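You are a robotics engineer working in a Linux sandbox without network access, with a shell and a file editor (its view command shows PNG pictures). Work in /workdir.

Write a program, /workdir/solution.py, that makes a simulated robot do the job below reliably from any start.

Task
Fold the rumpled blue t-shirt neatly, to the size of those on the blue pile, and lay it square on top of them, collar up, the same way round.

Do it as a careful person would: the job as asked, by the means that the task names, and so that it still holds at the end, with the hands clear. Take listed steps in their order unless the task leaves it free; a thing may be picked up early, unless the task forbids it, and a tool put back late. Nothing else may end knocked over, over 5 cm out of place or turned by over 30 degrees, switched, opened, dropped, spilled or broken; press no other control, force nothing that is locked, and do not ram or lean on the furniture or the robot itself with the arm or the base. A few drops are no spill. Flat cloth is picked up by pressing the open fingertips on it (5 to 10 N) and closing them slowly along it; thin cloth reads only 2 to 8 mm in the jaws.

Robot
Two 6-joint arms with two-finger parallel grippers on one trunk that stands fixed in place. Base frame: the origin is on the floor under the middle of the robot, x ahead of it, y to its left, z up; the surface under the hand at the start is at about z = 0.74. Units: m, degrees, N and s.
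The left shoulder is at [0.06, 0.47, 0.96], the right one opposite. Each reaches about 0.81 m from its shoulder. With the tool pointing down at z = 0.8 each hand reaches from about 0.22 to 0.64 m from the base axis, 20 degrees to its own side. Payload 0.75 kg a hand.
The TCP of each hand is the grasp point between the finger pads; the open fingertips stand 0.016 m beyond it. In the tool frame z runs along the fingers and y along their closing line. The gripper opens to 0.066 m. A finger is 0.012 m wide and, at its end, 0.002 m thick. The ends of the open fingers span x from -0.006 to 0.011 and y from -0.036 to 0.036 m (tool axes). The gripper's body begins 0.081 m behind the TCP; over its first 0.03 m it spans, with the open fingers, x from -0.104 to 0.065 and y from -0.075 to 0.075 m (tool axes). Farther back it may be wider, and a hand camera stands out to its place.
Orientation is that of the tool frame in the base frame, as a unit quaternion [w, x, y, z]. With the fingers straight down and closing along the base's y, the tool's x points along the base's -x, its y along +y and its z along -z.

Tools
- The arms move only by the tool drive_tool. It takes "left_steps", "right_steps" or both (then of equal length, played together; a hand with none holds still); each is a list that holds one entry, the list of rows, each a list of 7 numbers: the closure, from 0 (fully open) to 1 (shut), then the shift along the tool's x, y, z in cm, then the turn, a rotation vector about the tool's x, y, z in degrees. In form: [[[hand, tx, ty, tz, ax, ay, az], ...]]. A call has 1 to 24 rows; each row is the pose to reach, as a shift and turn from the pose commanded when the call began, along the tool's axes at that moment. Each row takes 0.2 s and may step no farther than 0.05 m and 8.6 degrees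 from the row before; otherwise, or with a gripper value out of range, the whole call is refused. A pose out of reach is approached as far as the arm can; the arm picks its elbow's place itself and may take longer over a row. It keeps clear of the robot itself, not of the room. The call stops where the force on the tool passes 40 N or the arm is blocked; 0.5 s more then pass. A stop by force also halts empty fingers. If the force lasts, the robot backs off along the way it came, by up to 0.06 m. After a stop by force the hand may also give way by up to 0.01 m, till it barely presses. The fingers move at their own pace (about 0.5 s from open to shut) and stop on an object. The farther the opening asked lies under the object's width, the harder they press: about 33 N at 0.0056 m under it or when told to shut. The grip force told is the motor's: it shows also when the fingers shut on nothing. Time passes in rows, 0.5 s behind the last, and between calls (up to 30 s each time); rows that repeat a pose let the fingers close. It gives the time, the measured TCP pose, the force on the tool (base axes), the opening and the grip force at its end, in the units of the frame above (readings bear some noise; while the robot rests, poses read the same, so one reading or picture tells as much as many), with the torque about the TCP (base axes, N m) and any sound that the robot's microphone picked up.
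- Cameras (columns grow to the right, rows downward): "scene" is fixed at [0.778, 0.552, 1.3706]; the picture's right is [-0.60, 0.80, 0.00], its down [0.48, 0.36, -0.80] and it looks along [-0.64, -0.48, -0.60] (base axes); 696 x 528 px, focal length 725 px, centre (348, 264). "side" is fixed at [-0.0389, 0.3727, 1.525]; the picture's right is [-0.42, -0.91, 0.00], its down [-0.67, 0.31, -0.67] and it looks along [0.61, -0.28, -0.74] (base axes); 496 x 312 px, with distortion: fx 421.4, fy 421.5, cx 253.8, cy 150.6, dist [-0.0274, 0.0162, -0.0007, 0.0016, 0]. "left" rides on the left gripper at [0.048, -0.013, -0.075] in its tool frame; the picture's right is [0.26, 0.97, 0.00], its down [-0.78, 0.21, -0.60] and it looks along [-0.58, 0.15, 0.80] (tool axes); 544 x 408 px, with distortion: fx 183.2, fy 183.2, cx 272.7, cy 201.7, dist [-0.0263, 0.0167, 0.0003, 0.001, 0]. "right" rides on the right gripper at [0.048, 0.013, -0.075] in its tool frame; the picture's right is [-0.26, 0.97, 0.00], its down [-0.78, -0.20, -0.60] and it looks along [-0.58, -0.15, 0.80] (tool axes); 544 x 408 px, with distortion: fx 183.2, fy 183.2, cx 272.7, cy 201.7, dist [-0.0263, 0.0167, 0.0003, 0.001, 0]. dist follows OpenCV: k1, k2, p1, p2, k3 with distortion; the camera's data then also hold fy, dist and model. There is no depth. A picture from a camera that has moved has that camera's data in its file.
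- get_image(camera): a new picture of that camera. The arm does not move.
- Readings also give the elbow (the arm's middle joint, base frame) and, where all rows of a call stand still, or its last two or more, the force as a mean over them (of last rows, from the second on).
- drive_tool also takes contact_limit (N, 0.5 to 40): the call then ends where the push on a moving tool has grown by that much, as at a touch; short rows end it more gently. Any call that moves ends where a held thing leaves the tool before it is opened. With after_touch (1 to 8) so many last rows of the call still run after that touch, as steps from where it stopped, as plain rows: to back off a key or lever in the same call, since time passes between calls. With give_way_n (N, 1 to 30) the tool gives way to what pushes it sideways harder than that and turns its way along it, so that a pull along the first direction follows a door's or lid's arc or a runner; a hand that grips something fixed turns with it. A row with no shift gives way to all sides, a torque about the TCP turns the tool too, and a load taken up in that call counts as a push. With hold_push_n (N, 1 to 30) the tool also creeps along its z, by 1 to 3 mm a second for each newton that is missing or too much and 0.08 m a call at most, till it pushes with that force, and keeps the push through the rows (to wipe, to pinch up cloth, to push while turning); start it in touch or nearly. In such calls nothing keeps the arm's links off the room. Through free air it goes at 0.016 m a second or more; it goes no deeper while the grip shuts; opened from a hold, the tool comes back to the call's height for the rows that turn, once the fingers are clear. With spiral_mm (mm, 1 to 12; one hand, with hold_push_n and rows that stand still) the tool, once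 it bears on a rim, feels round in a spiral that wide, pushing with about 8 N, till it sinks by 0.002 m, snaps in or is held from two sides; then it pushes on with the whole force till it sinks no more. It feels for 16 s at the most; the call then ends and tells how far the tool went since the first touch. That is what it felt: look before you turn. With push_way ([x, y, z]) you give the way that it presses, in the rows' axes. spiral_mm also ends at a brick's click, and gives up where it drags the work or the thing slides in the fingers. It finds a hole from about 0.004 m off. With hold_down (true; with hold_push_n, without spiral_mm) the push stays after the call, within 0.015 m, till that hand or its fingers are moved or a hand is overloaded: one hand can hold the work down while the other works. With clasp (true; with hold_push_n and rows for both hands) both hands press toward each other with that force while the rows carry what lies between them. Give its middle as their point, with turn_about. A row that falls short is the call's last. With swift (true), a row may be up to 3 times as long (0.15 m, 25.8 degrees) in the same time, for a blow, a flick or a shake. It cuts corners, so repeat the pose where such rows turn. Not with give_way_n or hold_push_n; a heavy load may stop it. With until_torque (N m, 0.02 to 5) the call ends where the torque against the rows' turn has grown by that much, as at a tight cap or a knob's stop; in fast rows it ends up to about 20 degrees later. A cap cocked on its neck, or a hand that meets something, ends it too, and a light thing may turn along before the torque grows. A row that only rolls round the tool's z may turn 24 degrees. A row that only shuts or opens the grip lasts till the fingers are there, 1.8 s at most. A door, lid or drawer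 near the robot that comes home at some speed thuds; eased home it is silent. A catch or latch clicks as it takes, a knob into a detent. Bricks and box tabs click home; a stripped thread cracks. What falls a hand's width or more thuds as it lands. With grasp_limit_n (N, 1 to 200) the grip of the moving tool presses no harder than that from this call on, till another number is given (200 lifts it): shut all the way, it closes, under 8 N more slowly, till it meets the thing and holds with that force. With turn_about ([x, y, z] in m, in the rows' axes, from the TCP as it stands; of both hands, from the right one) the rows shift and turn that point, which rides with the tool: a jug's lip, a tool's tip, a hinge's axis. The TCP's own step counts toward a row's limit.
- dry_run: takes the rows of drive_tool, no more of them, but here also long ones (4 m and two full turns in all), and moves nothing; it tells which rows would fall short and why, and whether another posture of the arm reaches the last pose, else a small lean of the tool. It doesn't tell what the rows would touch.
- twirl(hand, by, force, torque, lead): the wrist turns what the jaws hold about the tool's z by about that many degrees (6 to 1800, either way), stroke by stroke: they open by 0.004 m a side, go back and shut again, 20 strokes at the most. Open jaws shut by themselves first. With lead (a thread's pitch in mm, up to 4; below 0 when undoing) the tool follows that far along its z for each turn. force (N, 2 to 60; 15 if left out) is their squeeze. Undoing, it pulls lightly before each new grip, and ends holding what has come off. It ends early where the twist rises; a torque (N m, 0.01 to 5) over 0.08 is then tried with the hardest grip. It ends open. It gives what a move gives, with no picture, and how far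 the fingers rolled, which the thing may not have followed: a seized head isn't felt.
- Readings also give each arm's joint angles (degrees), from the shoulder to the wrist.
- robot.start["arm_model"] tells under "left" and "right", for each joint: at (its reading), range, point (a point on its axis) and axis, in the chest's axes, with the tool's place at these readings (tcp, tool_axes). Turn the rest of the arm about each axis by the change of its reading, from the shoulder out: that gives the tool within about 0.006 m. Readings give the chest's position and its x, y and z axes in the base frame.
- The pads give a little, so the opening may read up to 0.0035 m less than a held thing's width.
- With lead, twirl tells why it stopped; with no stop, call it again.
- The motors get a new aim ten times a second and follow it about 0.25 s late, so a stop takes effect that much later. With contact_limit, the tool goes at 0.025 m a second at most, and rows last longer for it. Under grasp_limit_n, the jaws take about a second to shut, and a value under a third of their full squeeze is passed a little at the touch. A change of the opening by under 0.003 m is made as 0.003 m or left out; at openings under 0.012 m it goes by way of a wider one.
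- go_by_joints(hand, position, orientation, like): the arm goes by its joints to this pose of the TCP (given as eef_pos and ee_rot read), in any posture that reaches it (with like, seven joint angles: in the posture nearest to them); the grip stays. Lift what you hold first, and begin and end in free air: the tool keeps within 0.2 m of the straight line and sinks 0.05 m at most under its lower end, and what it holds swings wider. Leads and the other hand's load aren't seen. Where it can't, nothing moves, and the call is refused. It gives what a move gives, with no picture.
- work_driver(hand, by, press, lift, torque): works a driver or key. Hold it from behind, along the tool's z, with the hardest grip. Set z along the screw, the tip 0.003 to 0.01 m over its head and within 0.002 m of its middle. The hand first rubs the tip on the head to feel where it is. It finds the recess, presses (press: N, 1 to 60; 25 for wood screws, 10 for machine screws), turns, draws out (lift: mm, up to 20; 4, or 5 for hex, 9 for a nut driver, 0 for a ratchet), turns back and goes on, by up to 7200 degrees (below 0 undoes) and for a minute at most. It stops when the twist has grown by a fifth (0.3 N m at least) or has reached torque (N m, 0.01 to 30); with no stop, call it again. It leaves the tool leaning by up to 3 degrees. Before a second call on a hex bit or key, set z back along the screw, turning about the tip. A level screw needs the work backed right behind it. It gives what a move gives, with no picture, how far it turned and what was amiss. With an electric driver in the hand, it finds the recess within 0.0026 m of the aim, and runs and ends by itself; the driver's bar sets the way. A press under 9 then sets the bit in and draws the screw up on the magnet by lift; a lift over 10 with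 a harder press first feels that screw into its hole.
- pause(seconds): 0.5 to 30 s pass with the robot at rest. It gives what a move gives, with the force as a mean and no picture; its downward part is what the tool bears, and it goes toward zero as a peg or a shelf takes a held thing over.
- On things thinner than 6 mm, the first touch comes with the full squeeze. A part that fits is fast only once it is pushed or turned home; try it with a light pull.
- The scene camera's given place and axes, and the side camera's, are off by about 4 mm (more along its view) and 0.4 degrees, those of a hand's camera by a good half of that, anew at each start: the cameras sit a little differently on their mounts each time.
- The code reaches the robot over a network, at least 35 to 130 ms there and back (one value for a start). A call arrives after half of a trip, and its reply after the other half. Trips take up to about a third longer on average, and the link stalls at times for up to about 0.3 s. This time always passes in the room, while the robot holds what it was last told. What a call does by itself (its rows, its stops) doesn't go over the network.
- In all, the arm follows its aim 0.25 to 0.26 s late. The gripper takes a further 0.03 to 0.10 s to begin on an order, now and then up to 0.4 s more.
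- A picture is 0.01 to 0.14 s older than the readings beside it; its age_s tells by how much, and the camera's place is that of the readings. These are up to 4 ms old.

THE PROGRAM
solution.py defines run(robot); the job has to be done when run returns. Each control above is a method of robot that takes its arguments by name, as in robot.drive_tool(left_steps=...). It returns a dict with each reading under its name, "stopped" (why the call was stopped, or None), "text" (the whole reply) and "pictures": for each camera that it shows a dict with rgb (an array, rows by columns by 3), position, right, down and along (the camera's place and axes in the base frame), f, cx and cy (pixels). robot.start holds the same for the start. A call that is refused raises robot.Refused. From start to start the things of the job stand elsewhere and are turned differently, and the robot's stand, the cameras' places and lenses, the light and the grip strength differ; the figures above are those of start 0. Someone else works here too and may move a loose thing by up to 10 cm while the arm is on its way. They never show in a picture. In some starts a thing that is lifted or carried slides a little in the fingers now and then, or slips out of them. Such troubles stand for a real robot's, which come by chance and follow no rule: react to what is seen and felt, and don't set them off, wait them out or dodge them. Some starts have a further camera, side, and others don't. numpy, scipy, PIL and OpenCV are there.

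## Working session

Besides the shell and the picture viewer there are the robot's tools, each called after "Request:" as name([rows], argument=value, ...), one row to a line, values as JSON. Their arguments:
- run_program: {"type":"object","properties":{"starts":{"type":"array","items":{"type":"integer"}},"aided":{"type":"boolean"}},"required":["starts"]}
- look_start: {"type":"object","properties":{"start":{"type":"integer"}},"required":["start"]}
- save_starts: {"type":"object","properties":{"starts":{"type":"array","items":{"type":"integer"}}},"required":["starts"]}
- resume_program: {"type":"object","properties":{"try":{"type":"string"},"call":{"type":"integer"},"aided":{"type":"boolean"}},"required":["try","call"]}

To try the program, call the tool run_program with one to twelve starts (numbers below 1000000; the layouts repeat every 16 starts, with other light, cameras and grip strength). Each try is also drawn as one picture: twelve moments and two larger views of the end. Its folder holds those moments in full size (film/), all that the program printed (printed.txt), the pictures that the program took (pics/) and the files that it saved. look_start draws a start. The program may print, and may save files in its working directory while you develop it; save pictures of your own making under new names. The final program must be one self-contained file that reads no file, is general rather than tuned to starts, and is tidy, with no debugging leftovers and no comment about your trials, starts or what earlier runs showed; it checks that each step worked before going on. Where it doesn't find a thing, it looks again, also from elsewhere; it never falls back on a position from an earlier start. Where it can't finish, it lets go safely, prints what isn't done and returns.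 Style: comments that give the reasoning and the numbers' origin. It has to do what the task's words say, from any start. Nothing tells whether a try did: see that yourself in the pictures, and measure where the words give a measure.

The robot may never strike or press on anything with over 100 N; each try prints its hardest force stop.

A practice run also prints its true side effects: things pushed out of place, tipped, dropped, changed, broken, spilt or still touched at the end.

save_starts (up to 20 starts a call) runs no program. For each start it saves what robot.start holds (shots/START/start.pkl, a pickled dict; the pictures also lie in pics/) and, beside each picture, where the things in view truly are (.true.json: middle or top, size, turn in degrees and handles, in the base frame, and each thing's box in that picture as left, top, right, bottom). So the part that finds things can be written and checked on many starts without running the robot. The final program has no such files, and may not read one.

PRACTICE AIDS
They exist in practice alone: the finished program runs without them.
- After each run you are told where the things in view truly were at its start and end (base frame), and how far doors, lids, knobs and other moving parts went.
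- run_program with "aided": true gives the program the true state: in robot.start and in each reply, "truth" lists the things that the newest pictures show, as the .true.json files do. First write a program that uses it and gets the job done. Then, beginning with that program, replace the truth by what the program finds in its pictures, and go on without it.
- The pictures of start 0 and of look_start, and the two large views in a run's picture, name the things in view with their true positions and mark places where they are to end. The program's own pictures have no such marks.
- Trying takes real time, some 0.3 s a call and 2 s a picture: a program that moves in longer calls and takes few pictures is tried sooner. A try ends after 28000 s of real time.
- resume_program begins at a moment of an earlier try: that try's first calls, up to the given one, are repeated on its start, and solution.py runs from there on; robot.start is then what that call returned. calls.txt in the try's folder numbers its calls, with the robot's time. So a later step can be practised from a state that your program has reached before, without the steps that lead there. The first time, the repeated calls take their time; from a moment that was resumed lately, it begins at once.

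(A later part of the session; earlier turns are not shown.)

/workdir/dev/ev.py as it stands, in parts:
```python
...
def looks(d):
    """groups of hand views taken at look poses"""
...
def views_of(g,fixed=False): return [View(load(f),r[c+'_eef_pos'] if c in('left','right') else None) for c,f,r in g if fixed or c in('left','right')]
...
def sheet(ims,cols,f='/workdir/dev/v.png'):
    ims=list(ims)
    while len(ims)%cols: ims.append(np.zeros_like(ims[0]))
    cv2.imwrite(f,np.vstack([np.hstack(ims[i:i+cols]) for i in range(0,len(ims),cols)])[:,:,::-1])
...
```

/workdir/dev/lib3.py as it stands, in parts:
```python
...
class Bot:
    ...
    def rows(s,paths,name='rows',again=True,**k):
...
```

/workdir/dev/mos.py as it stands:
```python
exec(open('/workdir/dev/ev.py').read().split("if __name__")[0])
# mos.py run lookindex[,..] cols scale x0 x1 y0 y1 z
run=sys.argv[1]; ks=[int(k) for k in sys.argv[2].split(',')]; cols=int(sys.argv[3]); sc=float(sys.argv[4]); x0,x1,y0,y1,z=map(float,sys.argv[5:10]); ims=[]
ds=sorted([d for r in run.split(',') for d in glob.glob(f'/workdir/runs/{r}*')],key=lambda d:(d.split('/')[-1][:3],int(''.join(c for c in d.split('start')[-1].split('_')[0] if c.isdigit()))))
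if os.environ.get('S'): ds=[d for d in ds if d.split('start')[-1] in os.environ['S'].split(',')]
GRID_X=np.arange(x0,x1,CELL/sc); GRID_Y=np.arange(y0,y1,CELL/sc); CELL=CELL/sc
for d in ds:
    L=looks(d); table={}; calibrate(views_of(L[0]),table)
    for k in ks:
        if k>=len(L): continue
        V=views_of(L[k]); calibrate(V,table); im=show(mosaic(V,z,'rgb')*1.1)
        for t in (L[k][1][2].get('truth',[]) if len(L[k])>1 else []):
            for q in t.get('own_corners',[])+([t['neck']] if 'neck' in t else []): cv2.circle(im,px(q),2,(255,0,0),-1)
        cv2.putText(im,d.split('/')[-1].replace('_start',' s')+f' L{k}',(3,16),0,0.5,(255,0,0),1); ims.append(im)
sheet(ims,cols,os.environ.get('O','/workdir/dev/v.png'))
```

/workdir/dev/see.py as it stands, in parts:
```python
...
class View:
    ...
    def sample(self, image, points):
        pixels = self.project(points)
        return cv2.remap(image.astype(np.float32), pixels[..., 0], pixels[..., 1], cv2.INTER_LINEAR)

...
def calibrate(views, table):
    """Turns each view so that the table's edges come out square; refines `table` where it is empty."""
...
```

View /workdir/dev/v.png

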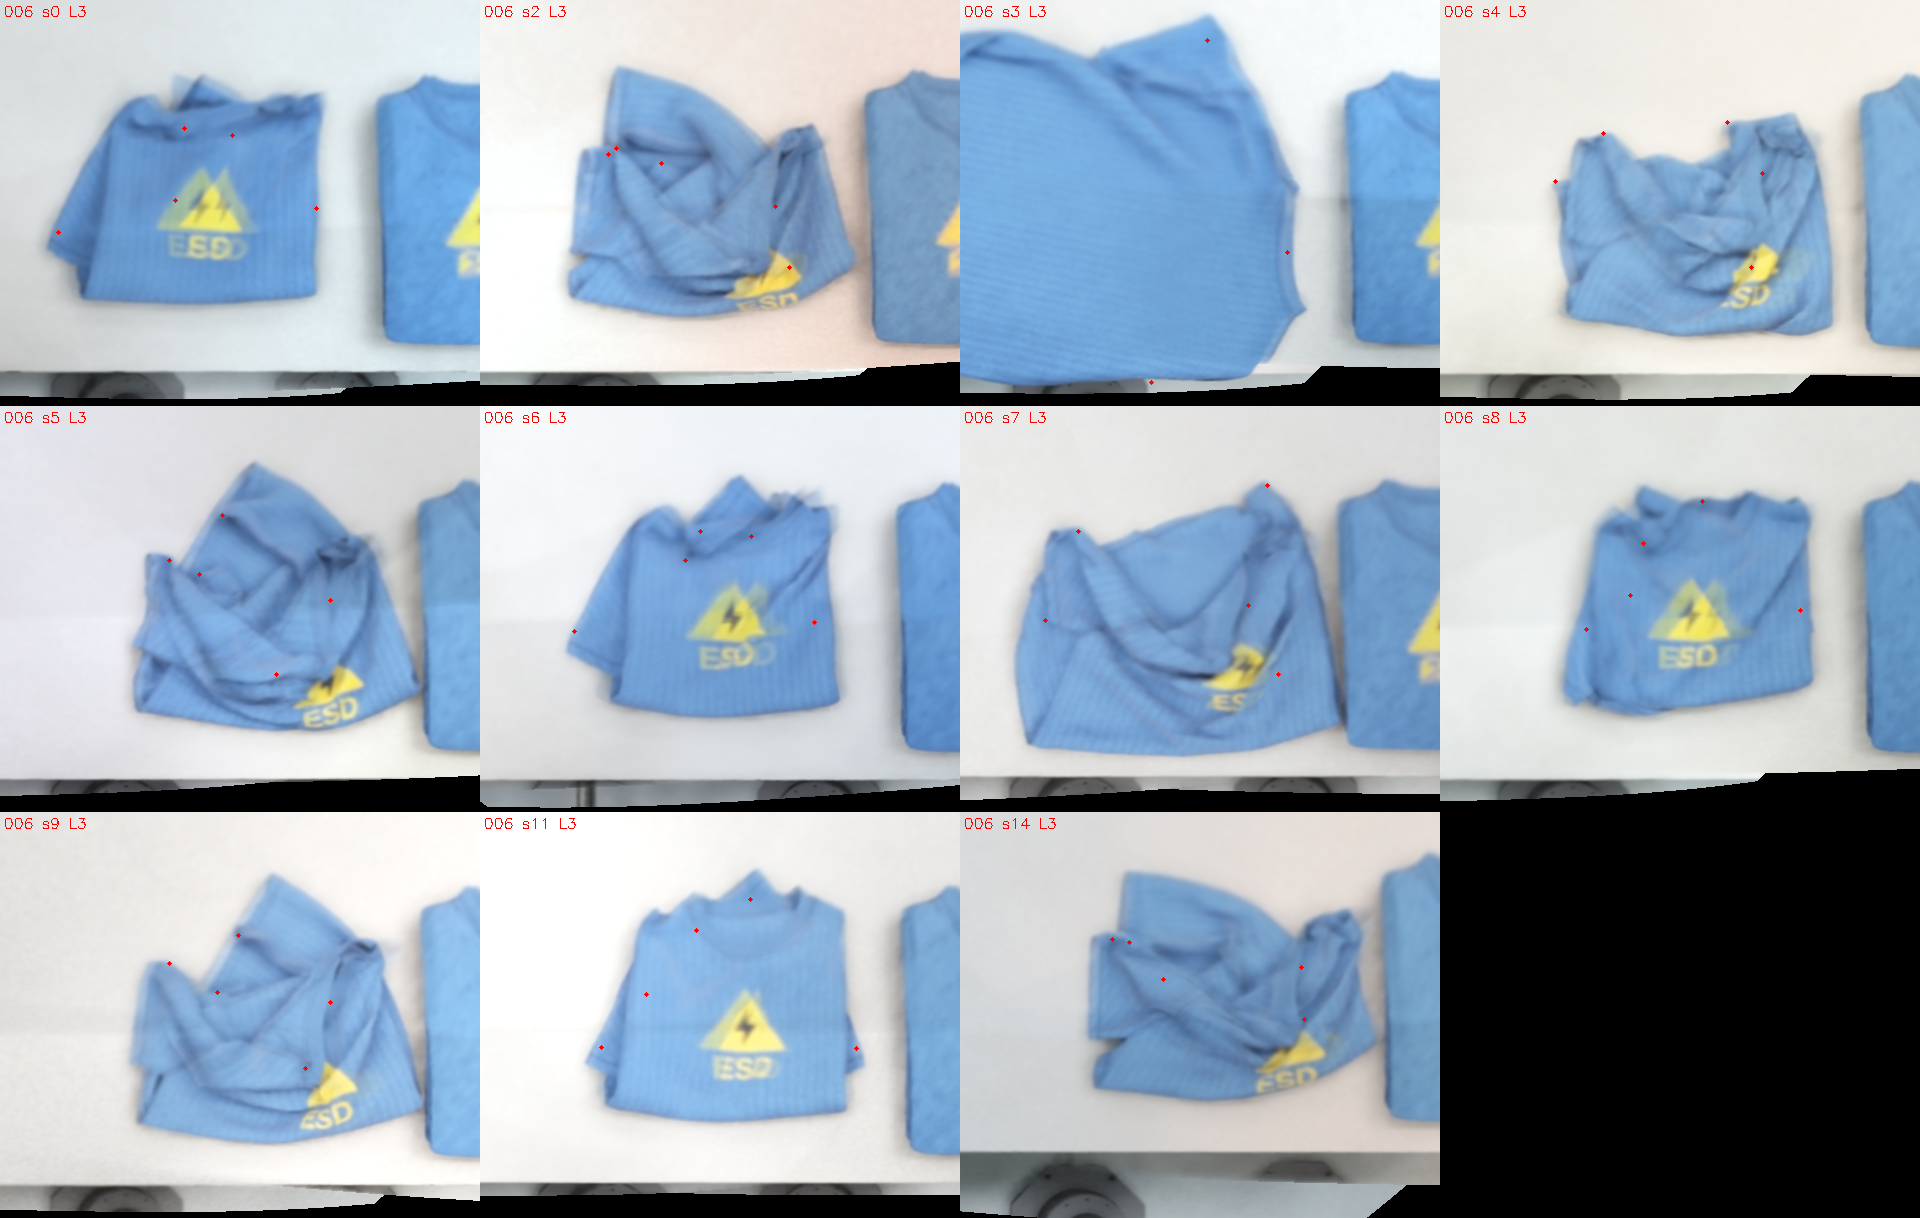

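View /workdir/runs/006_start8/film.png

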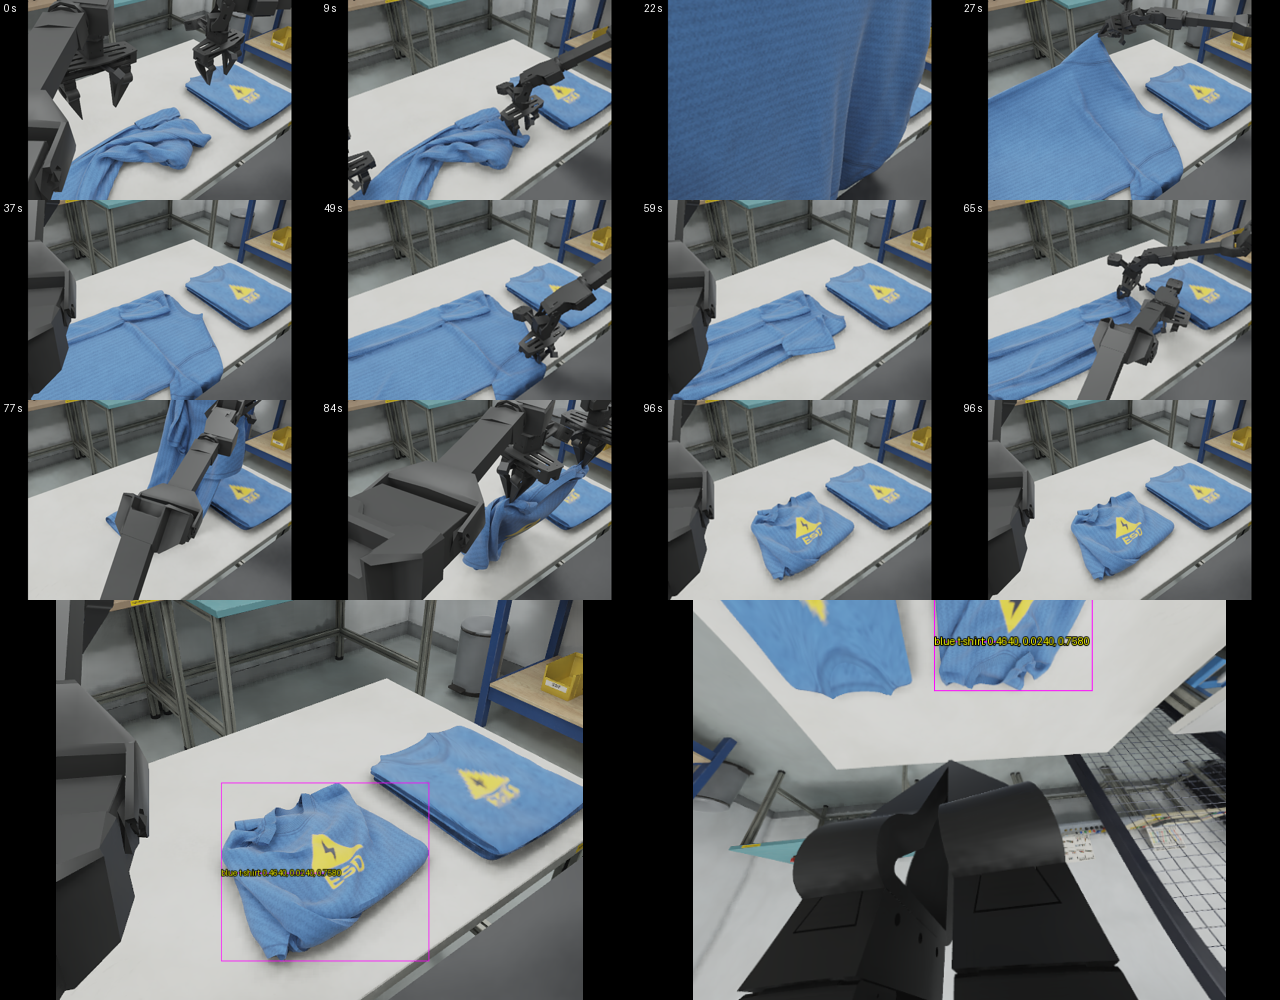

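```bash
cd /workdir; cat > dev/seq.py <<'E'
import sys,glob,cv2,numpy as np,os
# seq.py run starts width cams from to  (call-number range)
run=sys.argv[1]; w=int(sys.argv[3]); cams=sys.argv[4].split(','); lo,hi=int(sys.argv[5]),int(sys.argv[6]); rows=[]
for s in sys.argv[2].split(','):
    d=glob.glob(f'/workdir/runs/{run}*start{s}')[0]; ims=[]
    for f in sorted(glob.glob(d+'/pics/*.png')):
        n,c=os.path.basename(f)[:-4].split('_')[:2]
        if c in cams and lo<=int(n)<=hi:
            h=w*3//4; a=cv2.imread(f); k=min(w/a.shape[1],h/a.shape[0]); a=cv2.resize(a,None,fx=k,fy=k,interpolation=cv2.INTER_AREA if k<1 else cv2.INTER_CUBIC)
            im=np.zeros((h,w,3),np.uint8); im[:a.shape[0],:a.shape[1]]=a[:h,:w]; cv2.putText(im,f's{s} {n} {c}',(3,16),0,0.5,(0,0,255),1); ims.append(im)
    rows.append(ims)
cols=int(os.environ.get('C',max(map(len,rows))))
out=[]
for r in rows:
    while len(r)%cols or not r: r.append(np.zeros((w*3//4,w,3),np.uint8))
    out+=[np.hstack(r[i:i+cols]) for i in range(0,len(r),cols)]
cv2.imwrite(os.environ.get('O','/workdir/dev/v.png'),np.vstack(out))
E
python dev/seq.py 006 0,11,6,8,4 330 side,scene 55 68; O=dev/v2.png python dev/seq.py 006 0,11,6,8 480 left,right 58 70
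```

```text
(no output)
```

View /workdir/dev/v.png

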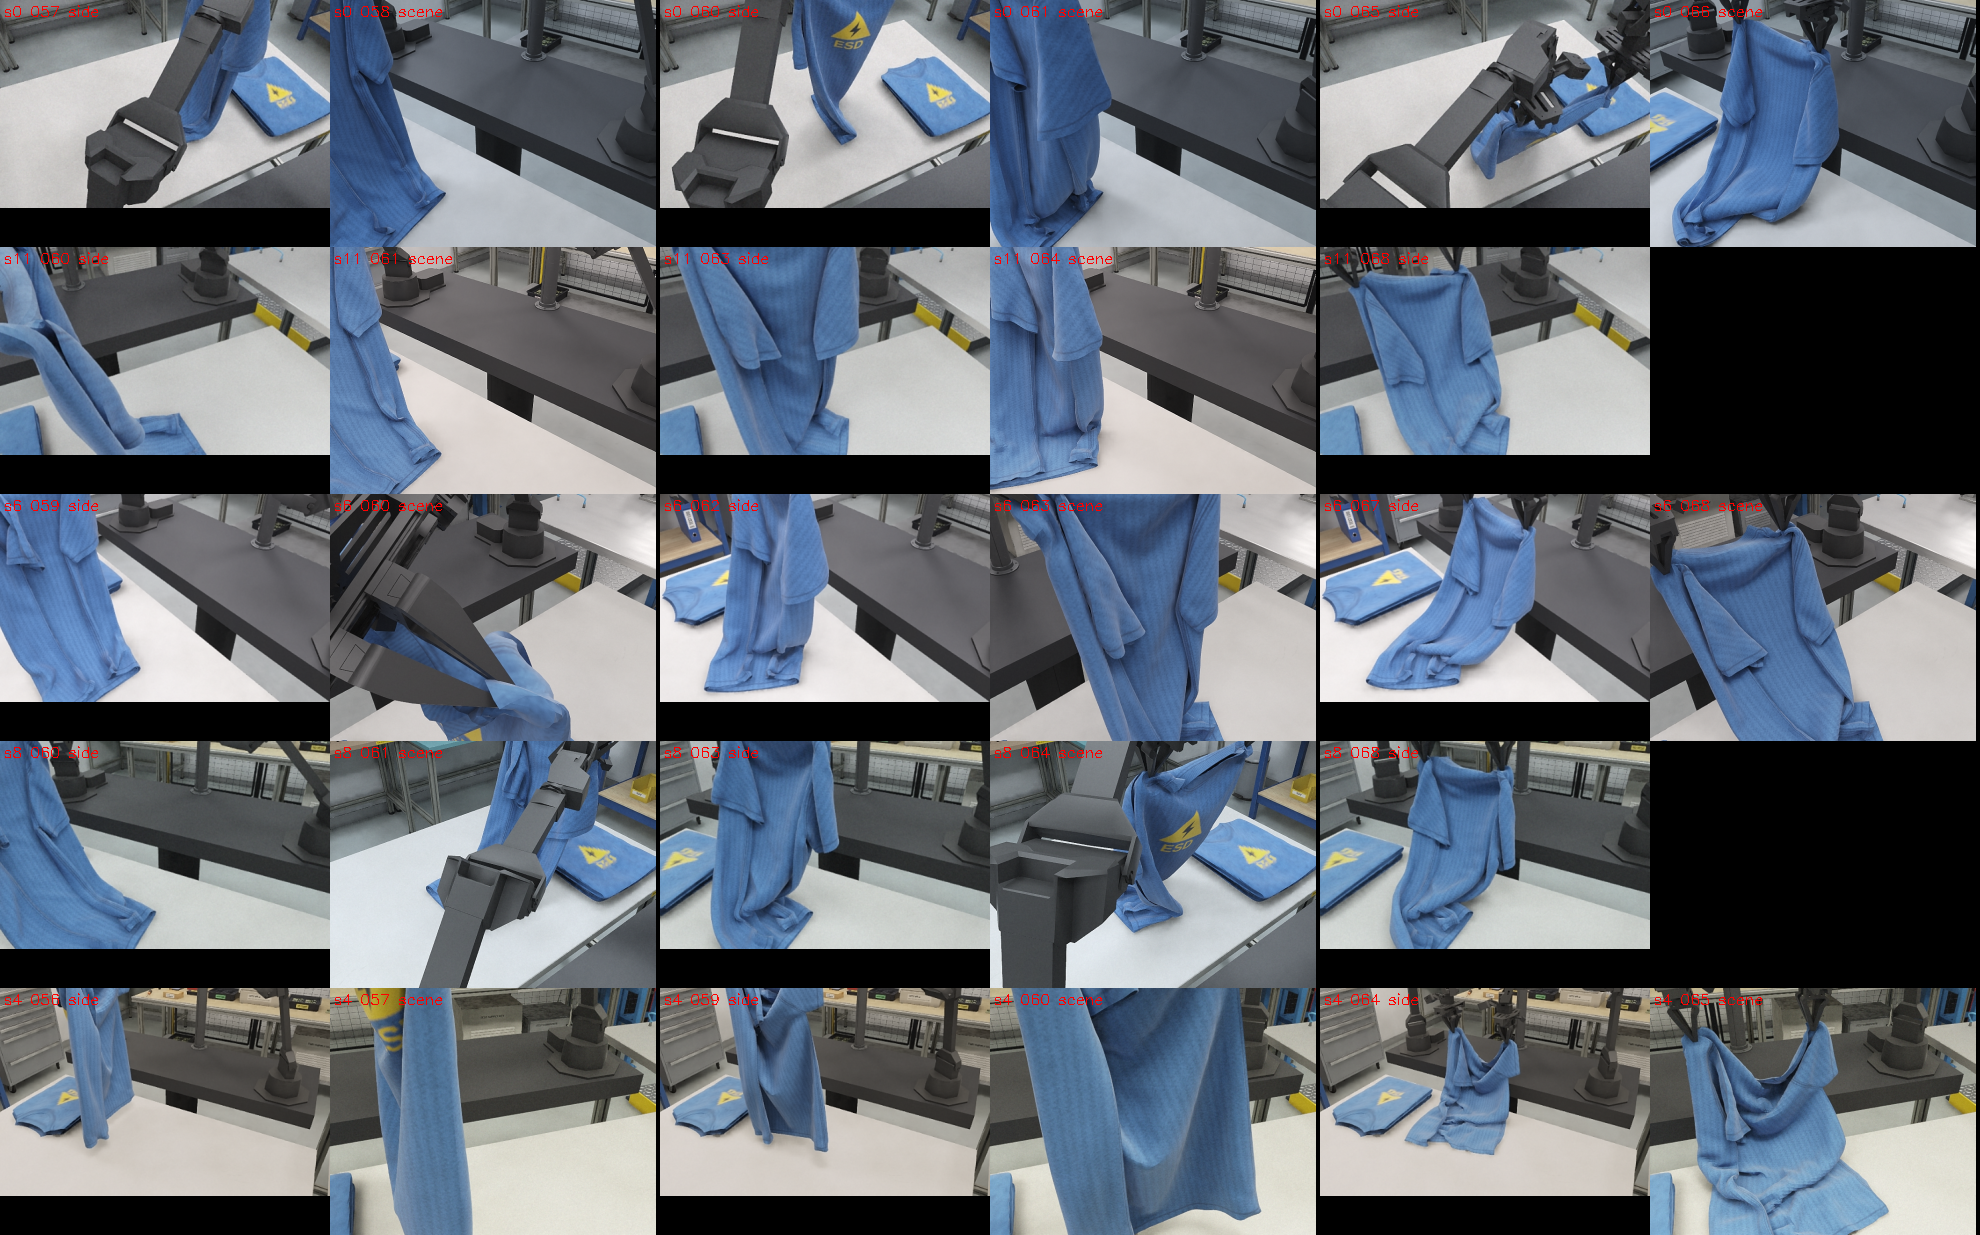

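View /workdir/dev/v2.png

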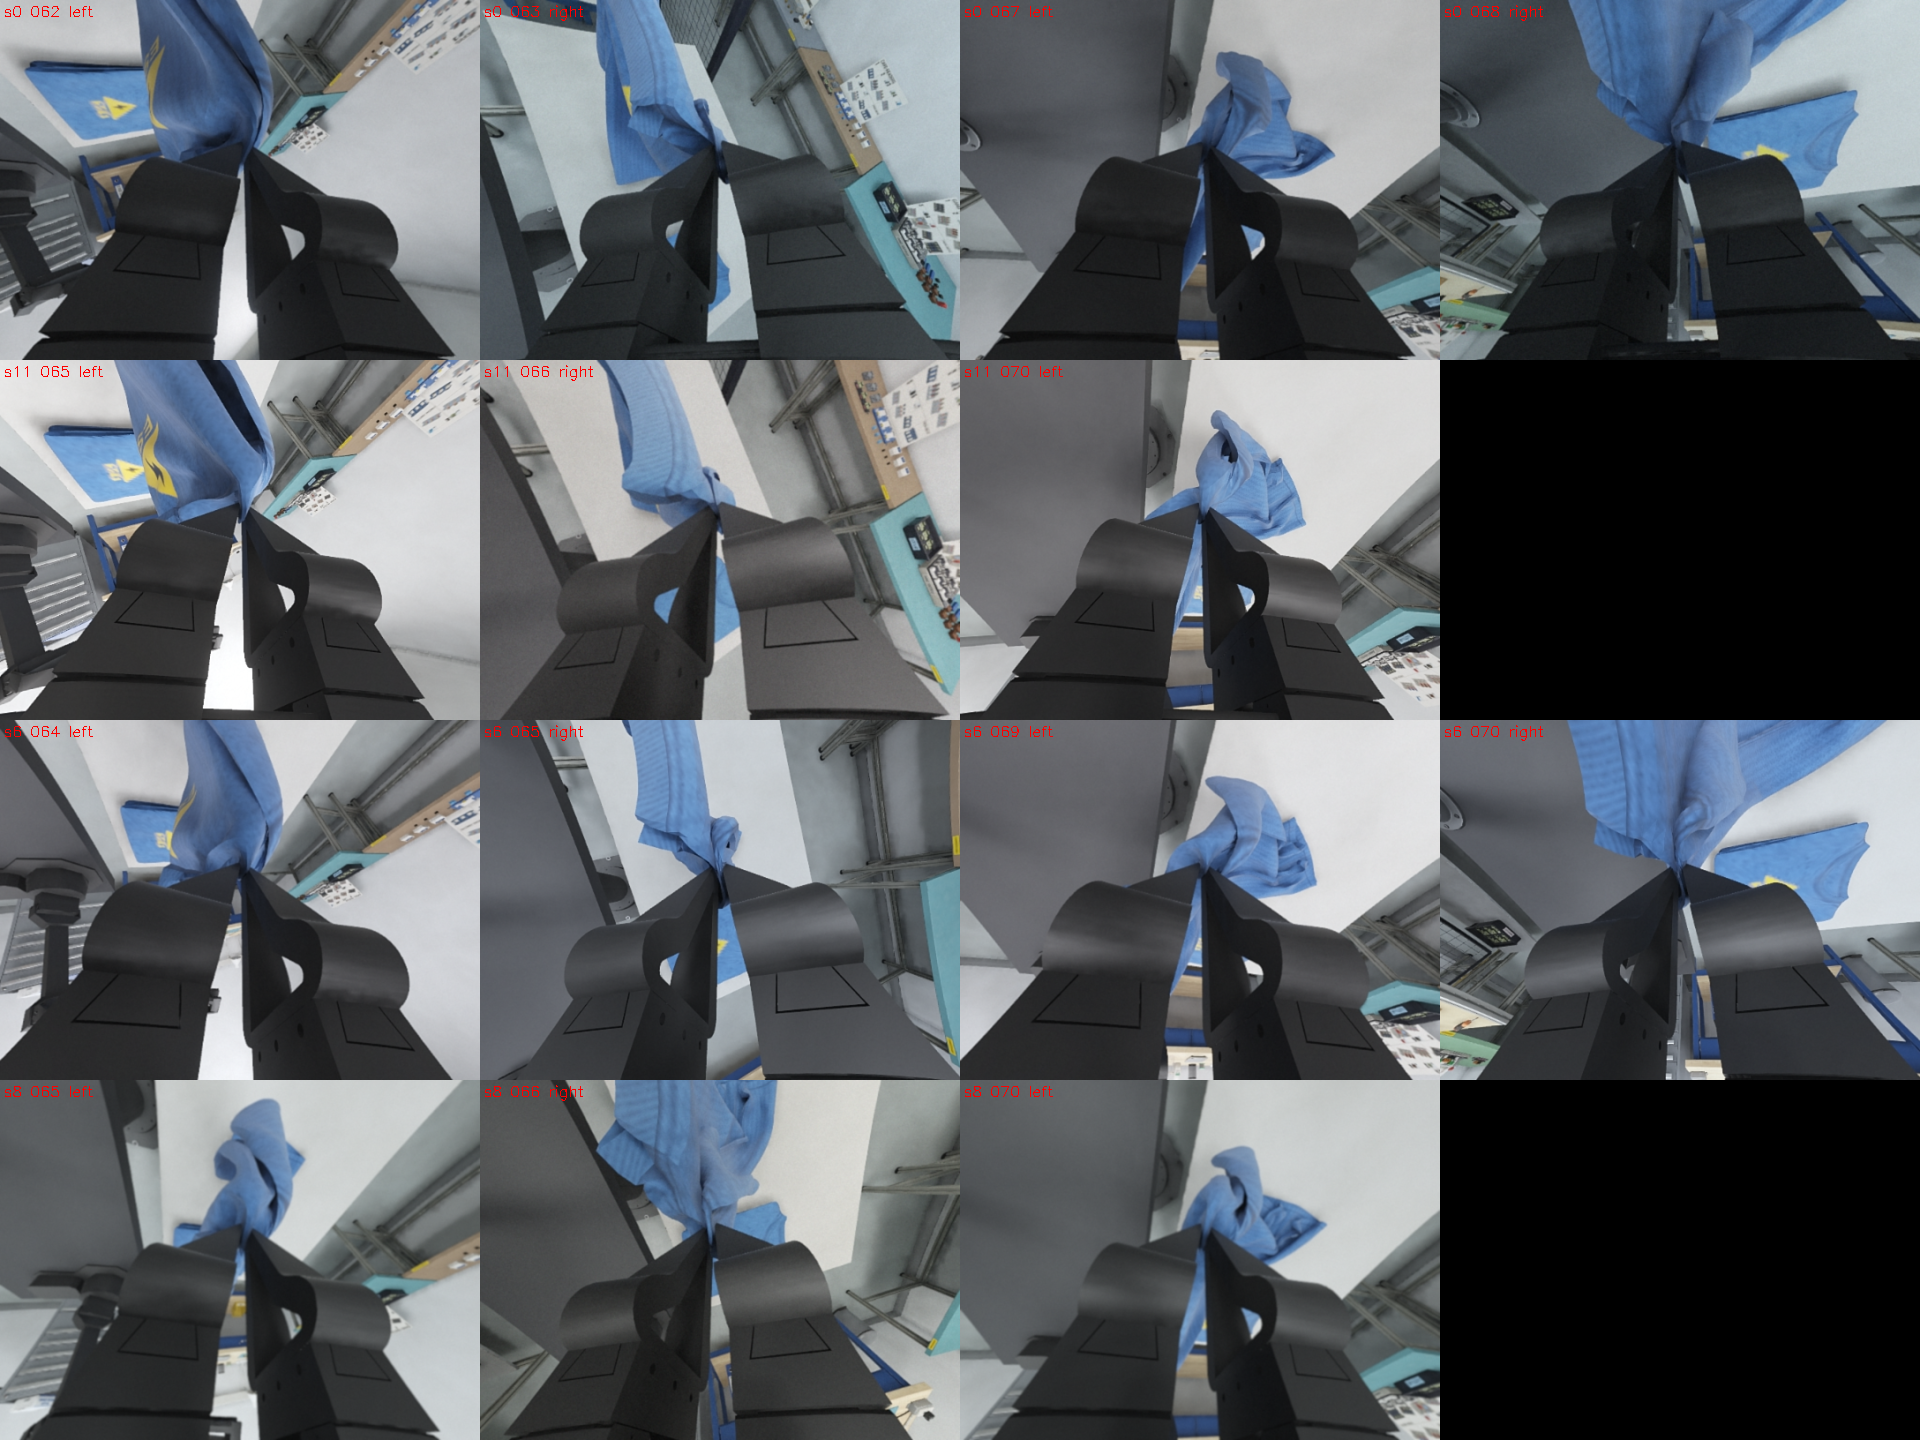

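```bash
cd /workdir; S=0,6,11 python dev/mos.py 006 4 3 2.0 0.2 0.74 -0.55 0.1 0.785; O=dev/v2.png python dev/seq.py 006 0,11,6 320 side,scene,left,right 82 96; grep -v "^   pic" runs/006_start11/dbg.txt | cut -c1-170 | tail -n 52 | head -n 44
```

```text
[57 move t=76.7 real=1274] 
    l [0.245 0.105 1.069] off [ 0. -6.  1.] F[ 1. -1.  4.] w0.0032 
    r [ 0.247 -0.118  1.069] off [ 3. -2.  2.] F[1. 2. 4.] w0.003 
[62 move t=81.5 real=1350] 
    l [0.59  0.105 0.779] off [ 4. -7.  4.] F[-18.  13.   2.] w0.0032 
    r [ 0.586 -0.116  0.775] off [-0. -0.  0.] F[-18. -11.   2.] w0.003 
half: fold 0.27917448768581277 hem 0.55101183568693 upper 0.3074019078037402 yc -0.0019317435376426384
[63 release t=83.5 real=1377] 
    l [0.608 0.108 0.841] off [  1.  -3. -24.] F[-4.  2. -5.] w0.0262 
    r [ 0.604 -0.118  0.837] off [ -2.  -3. -28.] F[-1. -0. -4.] w0.026 
[64 look t=87.2 real=1382] 
    l [0.364 0.321 1.124] off [ 4. -9. -6.] F[ 5. -4.  0.] w0.0 
    r [ 0.363 -0.142  1.081] off [  3.  -2. -19.] F[ 0. -1. -6.] w0.0 
[67 look t=88.7 real=1386] 
    l [0.441 0.303 1.2  ] off [-9.  3.  0.] F[ -9.   6. -10.] w0.0 
    r [ 0.44  -0.144  1.191] off [-10.  -4.  11.] F[-12. -11. -14.] w0.0 
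pack -10.04252199789642 0.3052688178761269 0.32742884080035556 [0.33369226 0.04768642] {'left': array([0.60112615, 0.12416599]), 'right': array([ 0.55893585, -0.114073  ]
   pinch {'left': ([0.601, 0.124, 0.74], 17), 'right': ([0.559, -0.114, 0.74], 10)}
[72 over t=92.7 real=1395] 
    l [0.607 0.125 0.789] off [6. 1. 9.] F[2. 0. 4.] w0.066 
    r [ 0.56  -0.112  0.797] off [ 1.  2. 17.] F[4. 3. 4.] w0.066 
[73 down t=93.9 real=1403] 
    l [0.606 0.124 0.749] off [10.  1. 13.] F[ 5. -4.  7.] w0.0658 
    r [ 0.561 -0.111  0.749] off [ 4.  5. 19.] F[4. 3. 4.] w0.066 
[76 shut t=101.4 real=1518] 
    l [0.603 0.115 0.747] off [ 7. -8. 10.] F[-4. -0. 11.] w0.0043 
    r [ 0.562 -0.101  0.746] off [ 5. 15. 17.] F[3. 6. 9.] w0.0075 
goal {'left': array([ 0.54565416, -0.22118939]), 'right': array([ 0.54897763, -0.46311251])} short 0.08975010033369979
[77 move t=106.9 real=1572] 
    l [ 0.31  -0.064  1.078] off [-8.  3. -7.] F[-6.  9. -6.] w0.004 
    r [ 0.304 -0.3    1.074] off [ -4.   8. -11.] F[ 9. 12.  2.] w0.0065 
[78 move t=108.4 real=1584] 
    l [ 0.238 -0.147  1.073] off [ -6.   4. -12.] F[-5. 13. -8.] w0.004 
    r [ 0.244 -0.385  1.072] off [ -3.   8. -13.] F[7. 9. 4.] w0.0065 
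[81 move t=112.4 real=1628] 
    l [ 0.496 -0.149  0.808] off [ 2. -1.  3.] F[ 3. -5.  2.] w0.004 
    r [ 0.497 -0.379  0.806] off [-0. 11.  1.] F[3. 2. 4.] w0.006 
[84 release t=114.3 real=1653] 
    l [ 0.494 -0.123  0.867] off [ -0.   5. -28.] F[ 11. -15.  -4.] w0.026 
    r [ 0.497 -0.38   0.805] off [-0.  9. -0.] F[1. 1. 3.] w0.0057 
[86 move t=116.3 real=1678] 
    l [ 0.493 -0.122  0.865] off [ -1.   6. -30.] F[ 11. -14.  -5.] w0.026 
    r [ 0.542 -0.456  0.792] off [-7.  7. -8.] F[-14.   1.   2.] w0.006 
[87 release t=117.9 real=1695] 
```

View /workdir/dev/v.png

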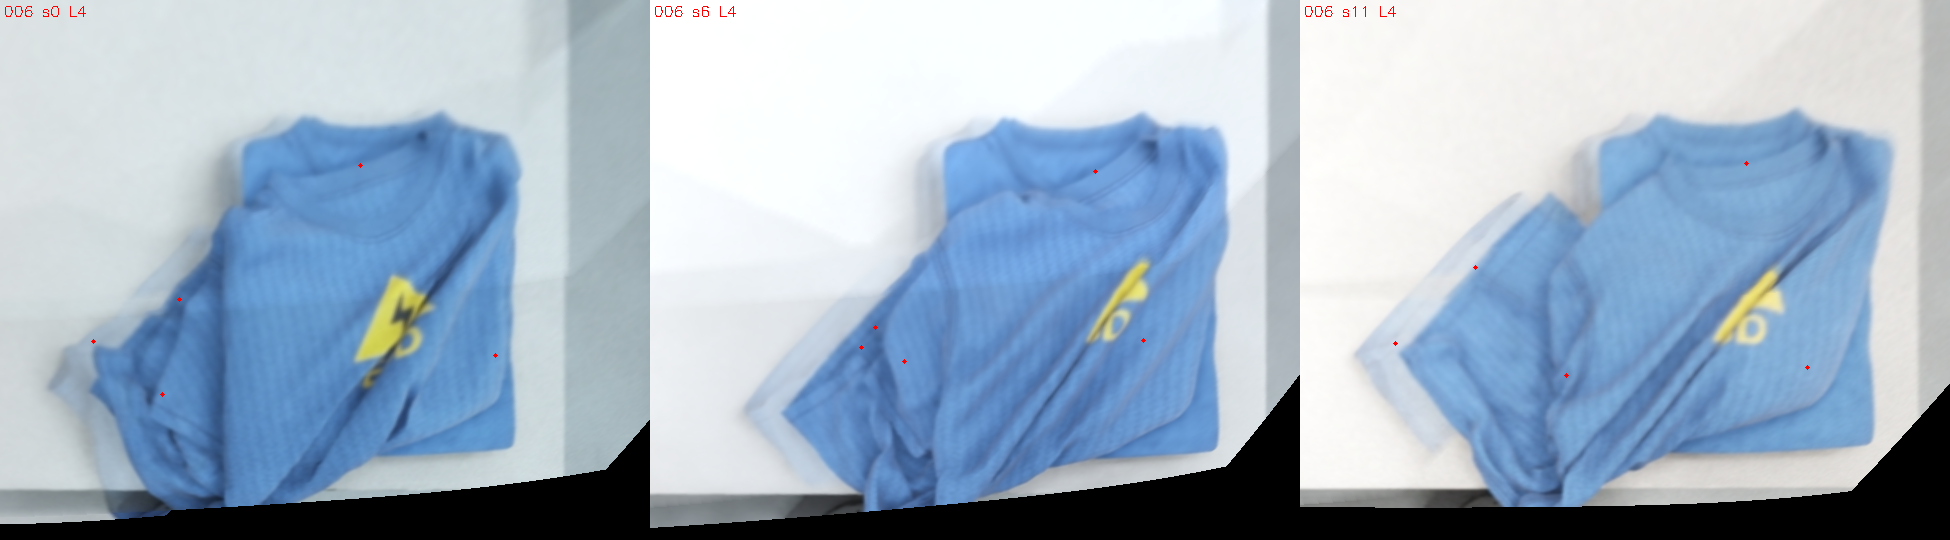

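View /workdir/dev/v2.png

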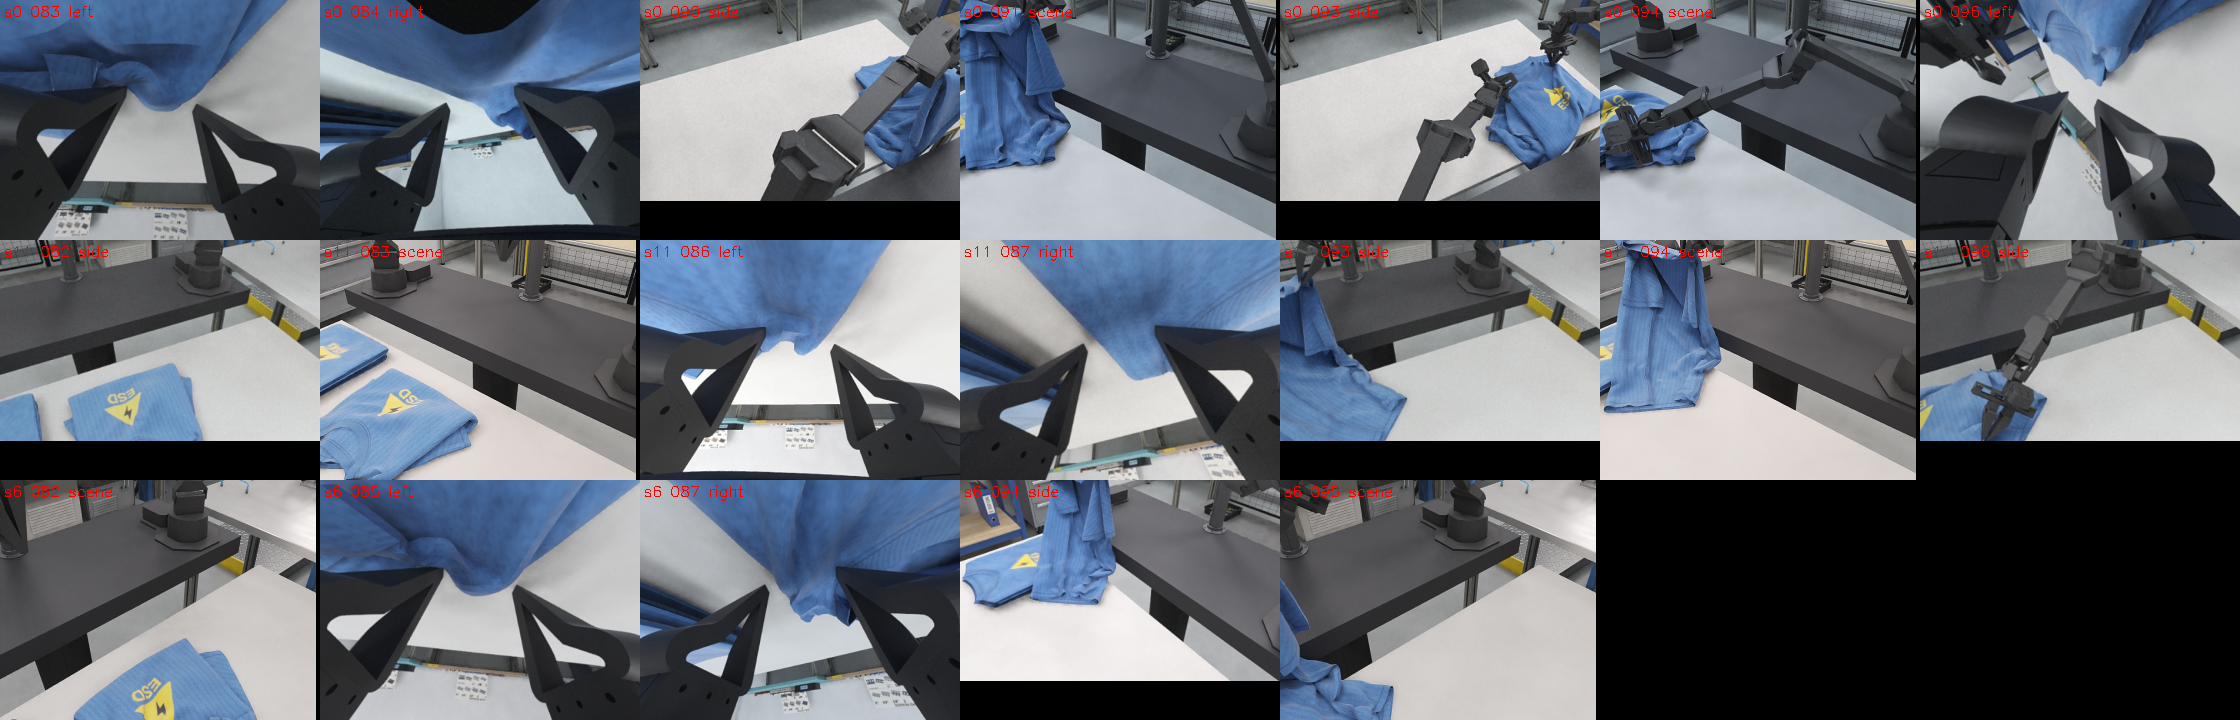

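```bash
cd /workdir; grep -h "left the tool\|stopped" runs/00[456]*/dbg.txt -H | cut -c1-130; for s in 0 2 3 4 5 6 7 8 9 11 14 15; do echo $s $(grep -A2 "^\[1[345] " runs/006_start$s/dbg.txt | grep -o " w0[.0-9]*" | tr -d '\n'); done; cat > dev/grip0.py <<'E'
exec(open('/workdir/dev/ev.py').read().split("if __name__")[0])
import re
ims=[]
for s in (0,3,4,15):
    d=f'/workdir/runs/006_start{s}'; L=looks(d); table={}; V=views_of(L[0]); calibrate(V,table)
    g=eval([l for l in open(d+'/dbg.txt') if 'pinch' in l][0].split('pinch')[1])
    sh=[t for t in L[0][1][2]['truth'] if t['name']=='blue t-shirt'][0]
    for h,v in zip(('left','right'),V):
        c=g[h][0]; x,y=np.meshgrid(c[0]+np.arange(0.12,-0.12,-0.0005),c[1]+np.arange(0.12,-0.12,-0.0005),indexing='ij')
        im=np.clip(v.sample(v.rgb,np.stack([x,y,np.full_like(x,0.748)],-1))*1.2,0,255).astype(np.uint8).copy()
        cv2.circle(im,(240,240),3,(255,255,0),-1)
        for q in sh['own_corners']: cv2.circle(im,(int(240-(q[1]-c[1])*2000),int(240-(q[0]-c[0])*2000)),3,(255,0,0),-1)
        ims.append(im)
sheet(ims[0::2]+ims[1::2],4)
E
python dev/grip0.py; O=dev/v2.png python dev/seq.py 006 0,3,4,15 480 left,right 10 13; python - <<'E'
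import cv2,numpy as np
a=cv2.imread('/workdir/dev/v2.png'); b=cv2.imread('/workdir/dev/v.png')
h=360; t=[a[i*h:(i+1)*h] for i in range(4)]
cv2.imwrite('/workdir/dev/v.png',np.vstack([b,np.hstack([x[:,:480] for x in t]),np.hstack([x[:,480:960] for x in t])]))
E
```

```text
runs/004_start0/dbg.txt:[14 move t=15.6 real=297] stopped in row 1 (right hand): the arm was blocked (hand on the robot'
runs/004_start11/dbg.txt:[10 down t=8.1 real=58] stopped in row 2 (right hand): the force on the tool passed its limit 
runs/004_start11/dbg.txt:[20 move t=18.4 real=222] stopped in row 13 (right hand): the force on the tool passed its limit
runs/004_start14/dbg.txt:[20 move t=25.2 real=561] stopped in row 18 (right hand): the force on the tool passed its limit
runs/004_start15/dbg.txt:[9 over t=6.9 real=19] stopped in row 13 (right hand): the force on the tool passed its limit
runs/004_start3/dbg.txt:[10 down t=7.6 real=72] stopped in row 2 (right hand): the force on the tool passed its limit 
runs/004_start3/dbg.txt:[20 move t=17.6 real=212] stopped in row 13 (right hand): the force on the tool passed its limit
runs/004_start4/dbg.txt:[10 down t=6.8 real=36] stopped in row 2 (right hand): the force on the tool passed its limit 
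runs/004_start4/dbg.txt:[20 move t=15.9 real=112] stopped in row 13 (left hand): the force on the tool passed its limit 
runs/004_start5/dbg.txt:[10 down t=7.7 real=36] stopped in row 2 (right hand): the force on the tool passed its limit 
runs/004_start5/dbg.txt:[20 move t=18.4 real=152] stopped in row 13 (right hand): the force on the tool passed its limit
runs/004_start7/dbg.txt:[10 down t=7.0 real=48] stopped in row 2 (right hand): the force on the tool passed its limit 
runs/004_start7/dbg.txt:[20 move t=16.4 real=186] stopped in row 13 (right hand): the force on the tool passed its limit
runs/004_start9/dbg.txt:[10 down t=7.0 real=53] stopped in row 2 (right hand): the force on the tool passed its limit 
runs/004_start9/dbg.txt:[20 move t=17.9 real=414] stopped in row 13 (right hand): the force on the tool passed its limit
runs/005_start2/dbg.txt:[33 shut t=41.0 real=531] stopped in row 8 (left hand): the held thing left the tool; the comman
runs/005_start3/dbg.txt:[33 shut t=40.1 real=526] stopped in row 8 (left hand): the held thing left the tool; the comman
runs/005_start4/dbg.txt:[33 shut t=35.7 real=448] stopped in row 6 (right hand): the held thing left the tool; the comma
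runs/005_start7/dbg.txt:[33 shut t=38.1 real=481] stopped in row 8 (right hand): the held thing left the tool; the comma
runs/005_start9/dbg.txt:[33 shut t=42.7 real=630] stopped in row 8 (left hand): the held thing left the tool; the comman
runs/006_start11/dbg.txt:[13 shut t=10.5 real=67] stopped in row 6 (right hand): the force on the tool passed its limit 
runs/006_start3/dbg.txt:[15 move t=26.8 real=518] stopped in row 24 (right hand): the held thing left the tool; the comm
runs/006_start3/dbg.txt:[33 move t=46.9 real=762] stopped in row 5 (right hand): the arm was blocked (arm near the robot
runs/006_start6/dbg.txt:[32 shut t=43.2 real=744] stopped in row 6 (left hand): the held thing left the tool; the comman
runs/006_start6/dbg.txt:[76 shut t=102.2 real=1539] stopped in row 6 (left hand): the force on the tool passed its limit a
0 w0.0068 w0.0053 w0.0031 w0.0043 w0.0031 w0.0022
2 w0.0032 w0.0058 w0.0029 w0.0025 w0.0029 w0.0022
3 w0.0033 w0.0056 w0.003 w0.0044 w0.003 w0.0
4 w0.0073 w0.0053 w0.0033 w0.0029 w0.0033 w0.0029
5 w0.0076 w0.005 w0.0032 w0.0029 w0.0032 w0.0029
6 w0.004 w0.0065 w0.0037 w0.003 w0.0037 w0.0029
7 w0.0076 w0.0049 w0.0031 w0.0042 w0.0031 w0.004
8 w0.0068 w0.002 w0.0032 w0.002 w0.0032 w0.002
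9 w0.0086 w0.0038 w0.0032 w0.0034 w0.0032 w0.0032
11 w0.0253 w0.034 w0.0032 w0.0022 w0.003 w0.0022
14 w0.0059 w0.007 w0.003 w0.0038 w0.0032 w0.0035
15 w0.008 w0.0021 w0.0038 w0.0021 w0.0038 w0.0021
```

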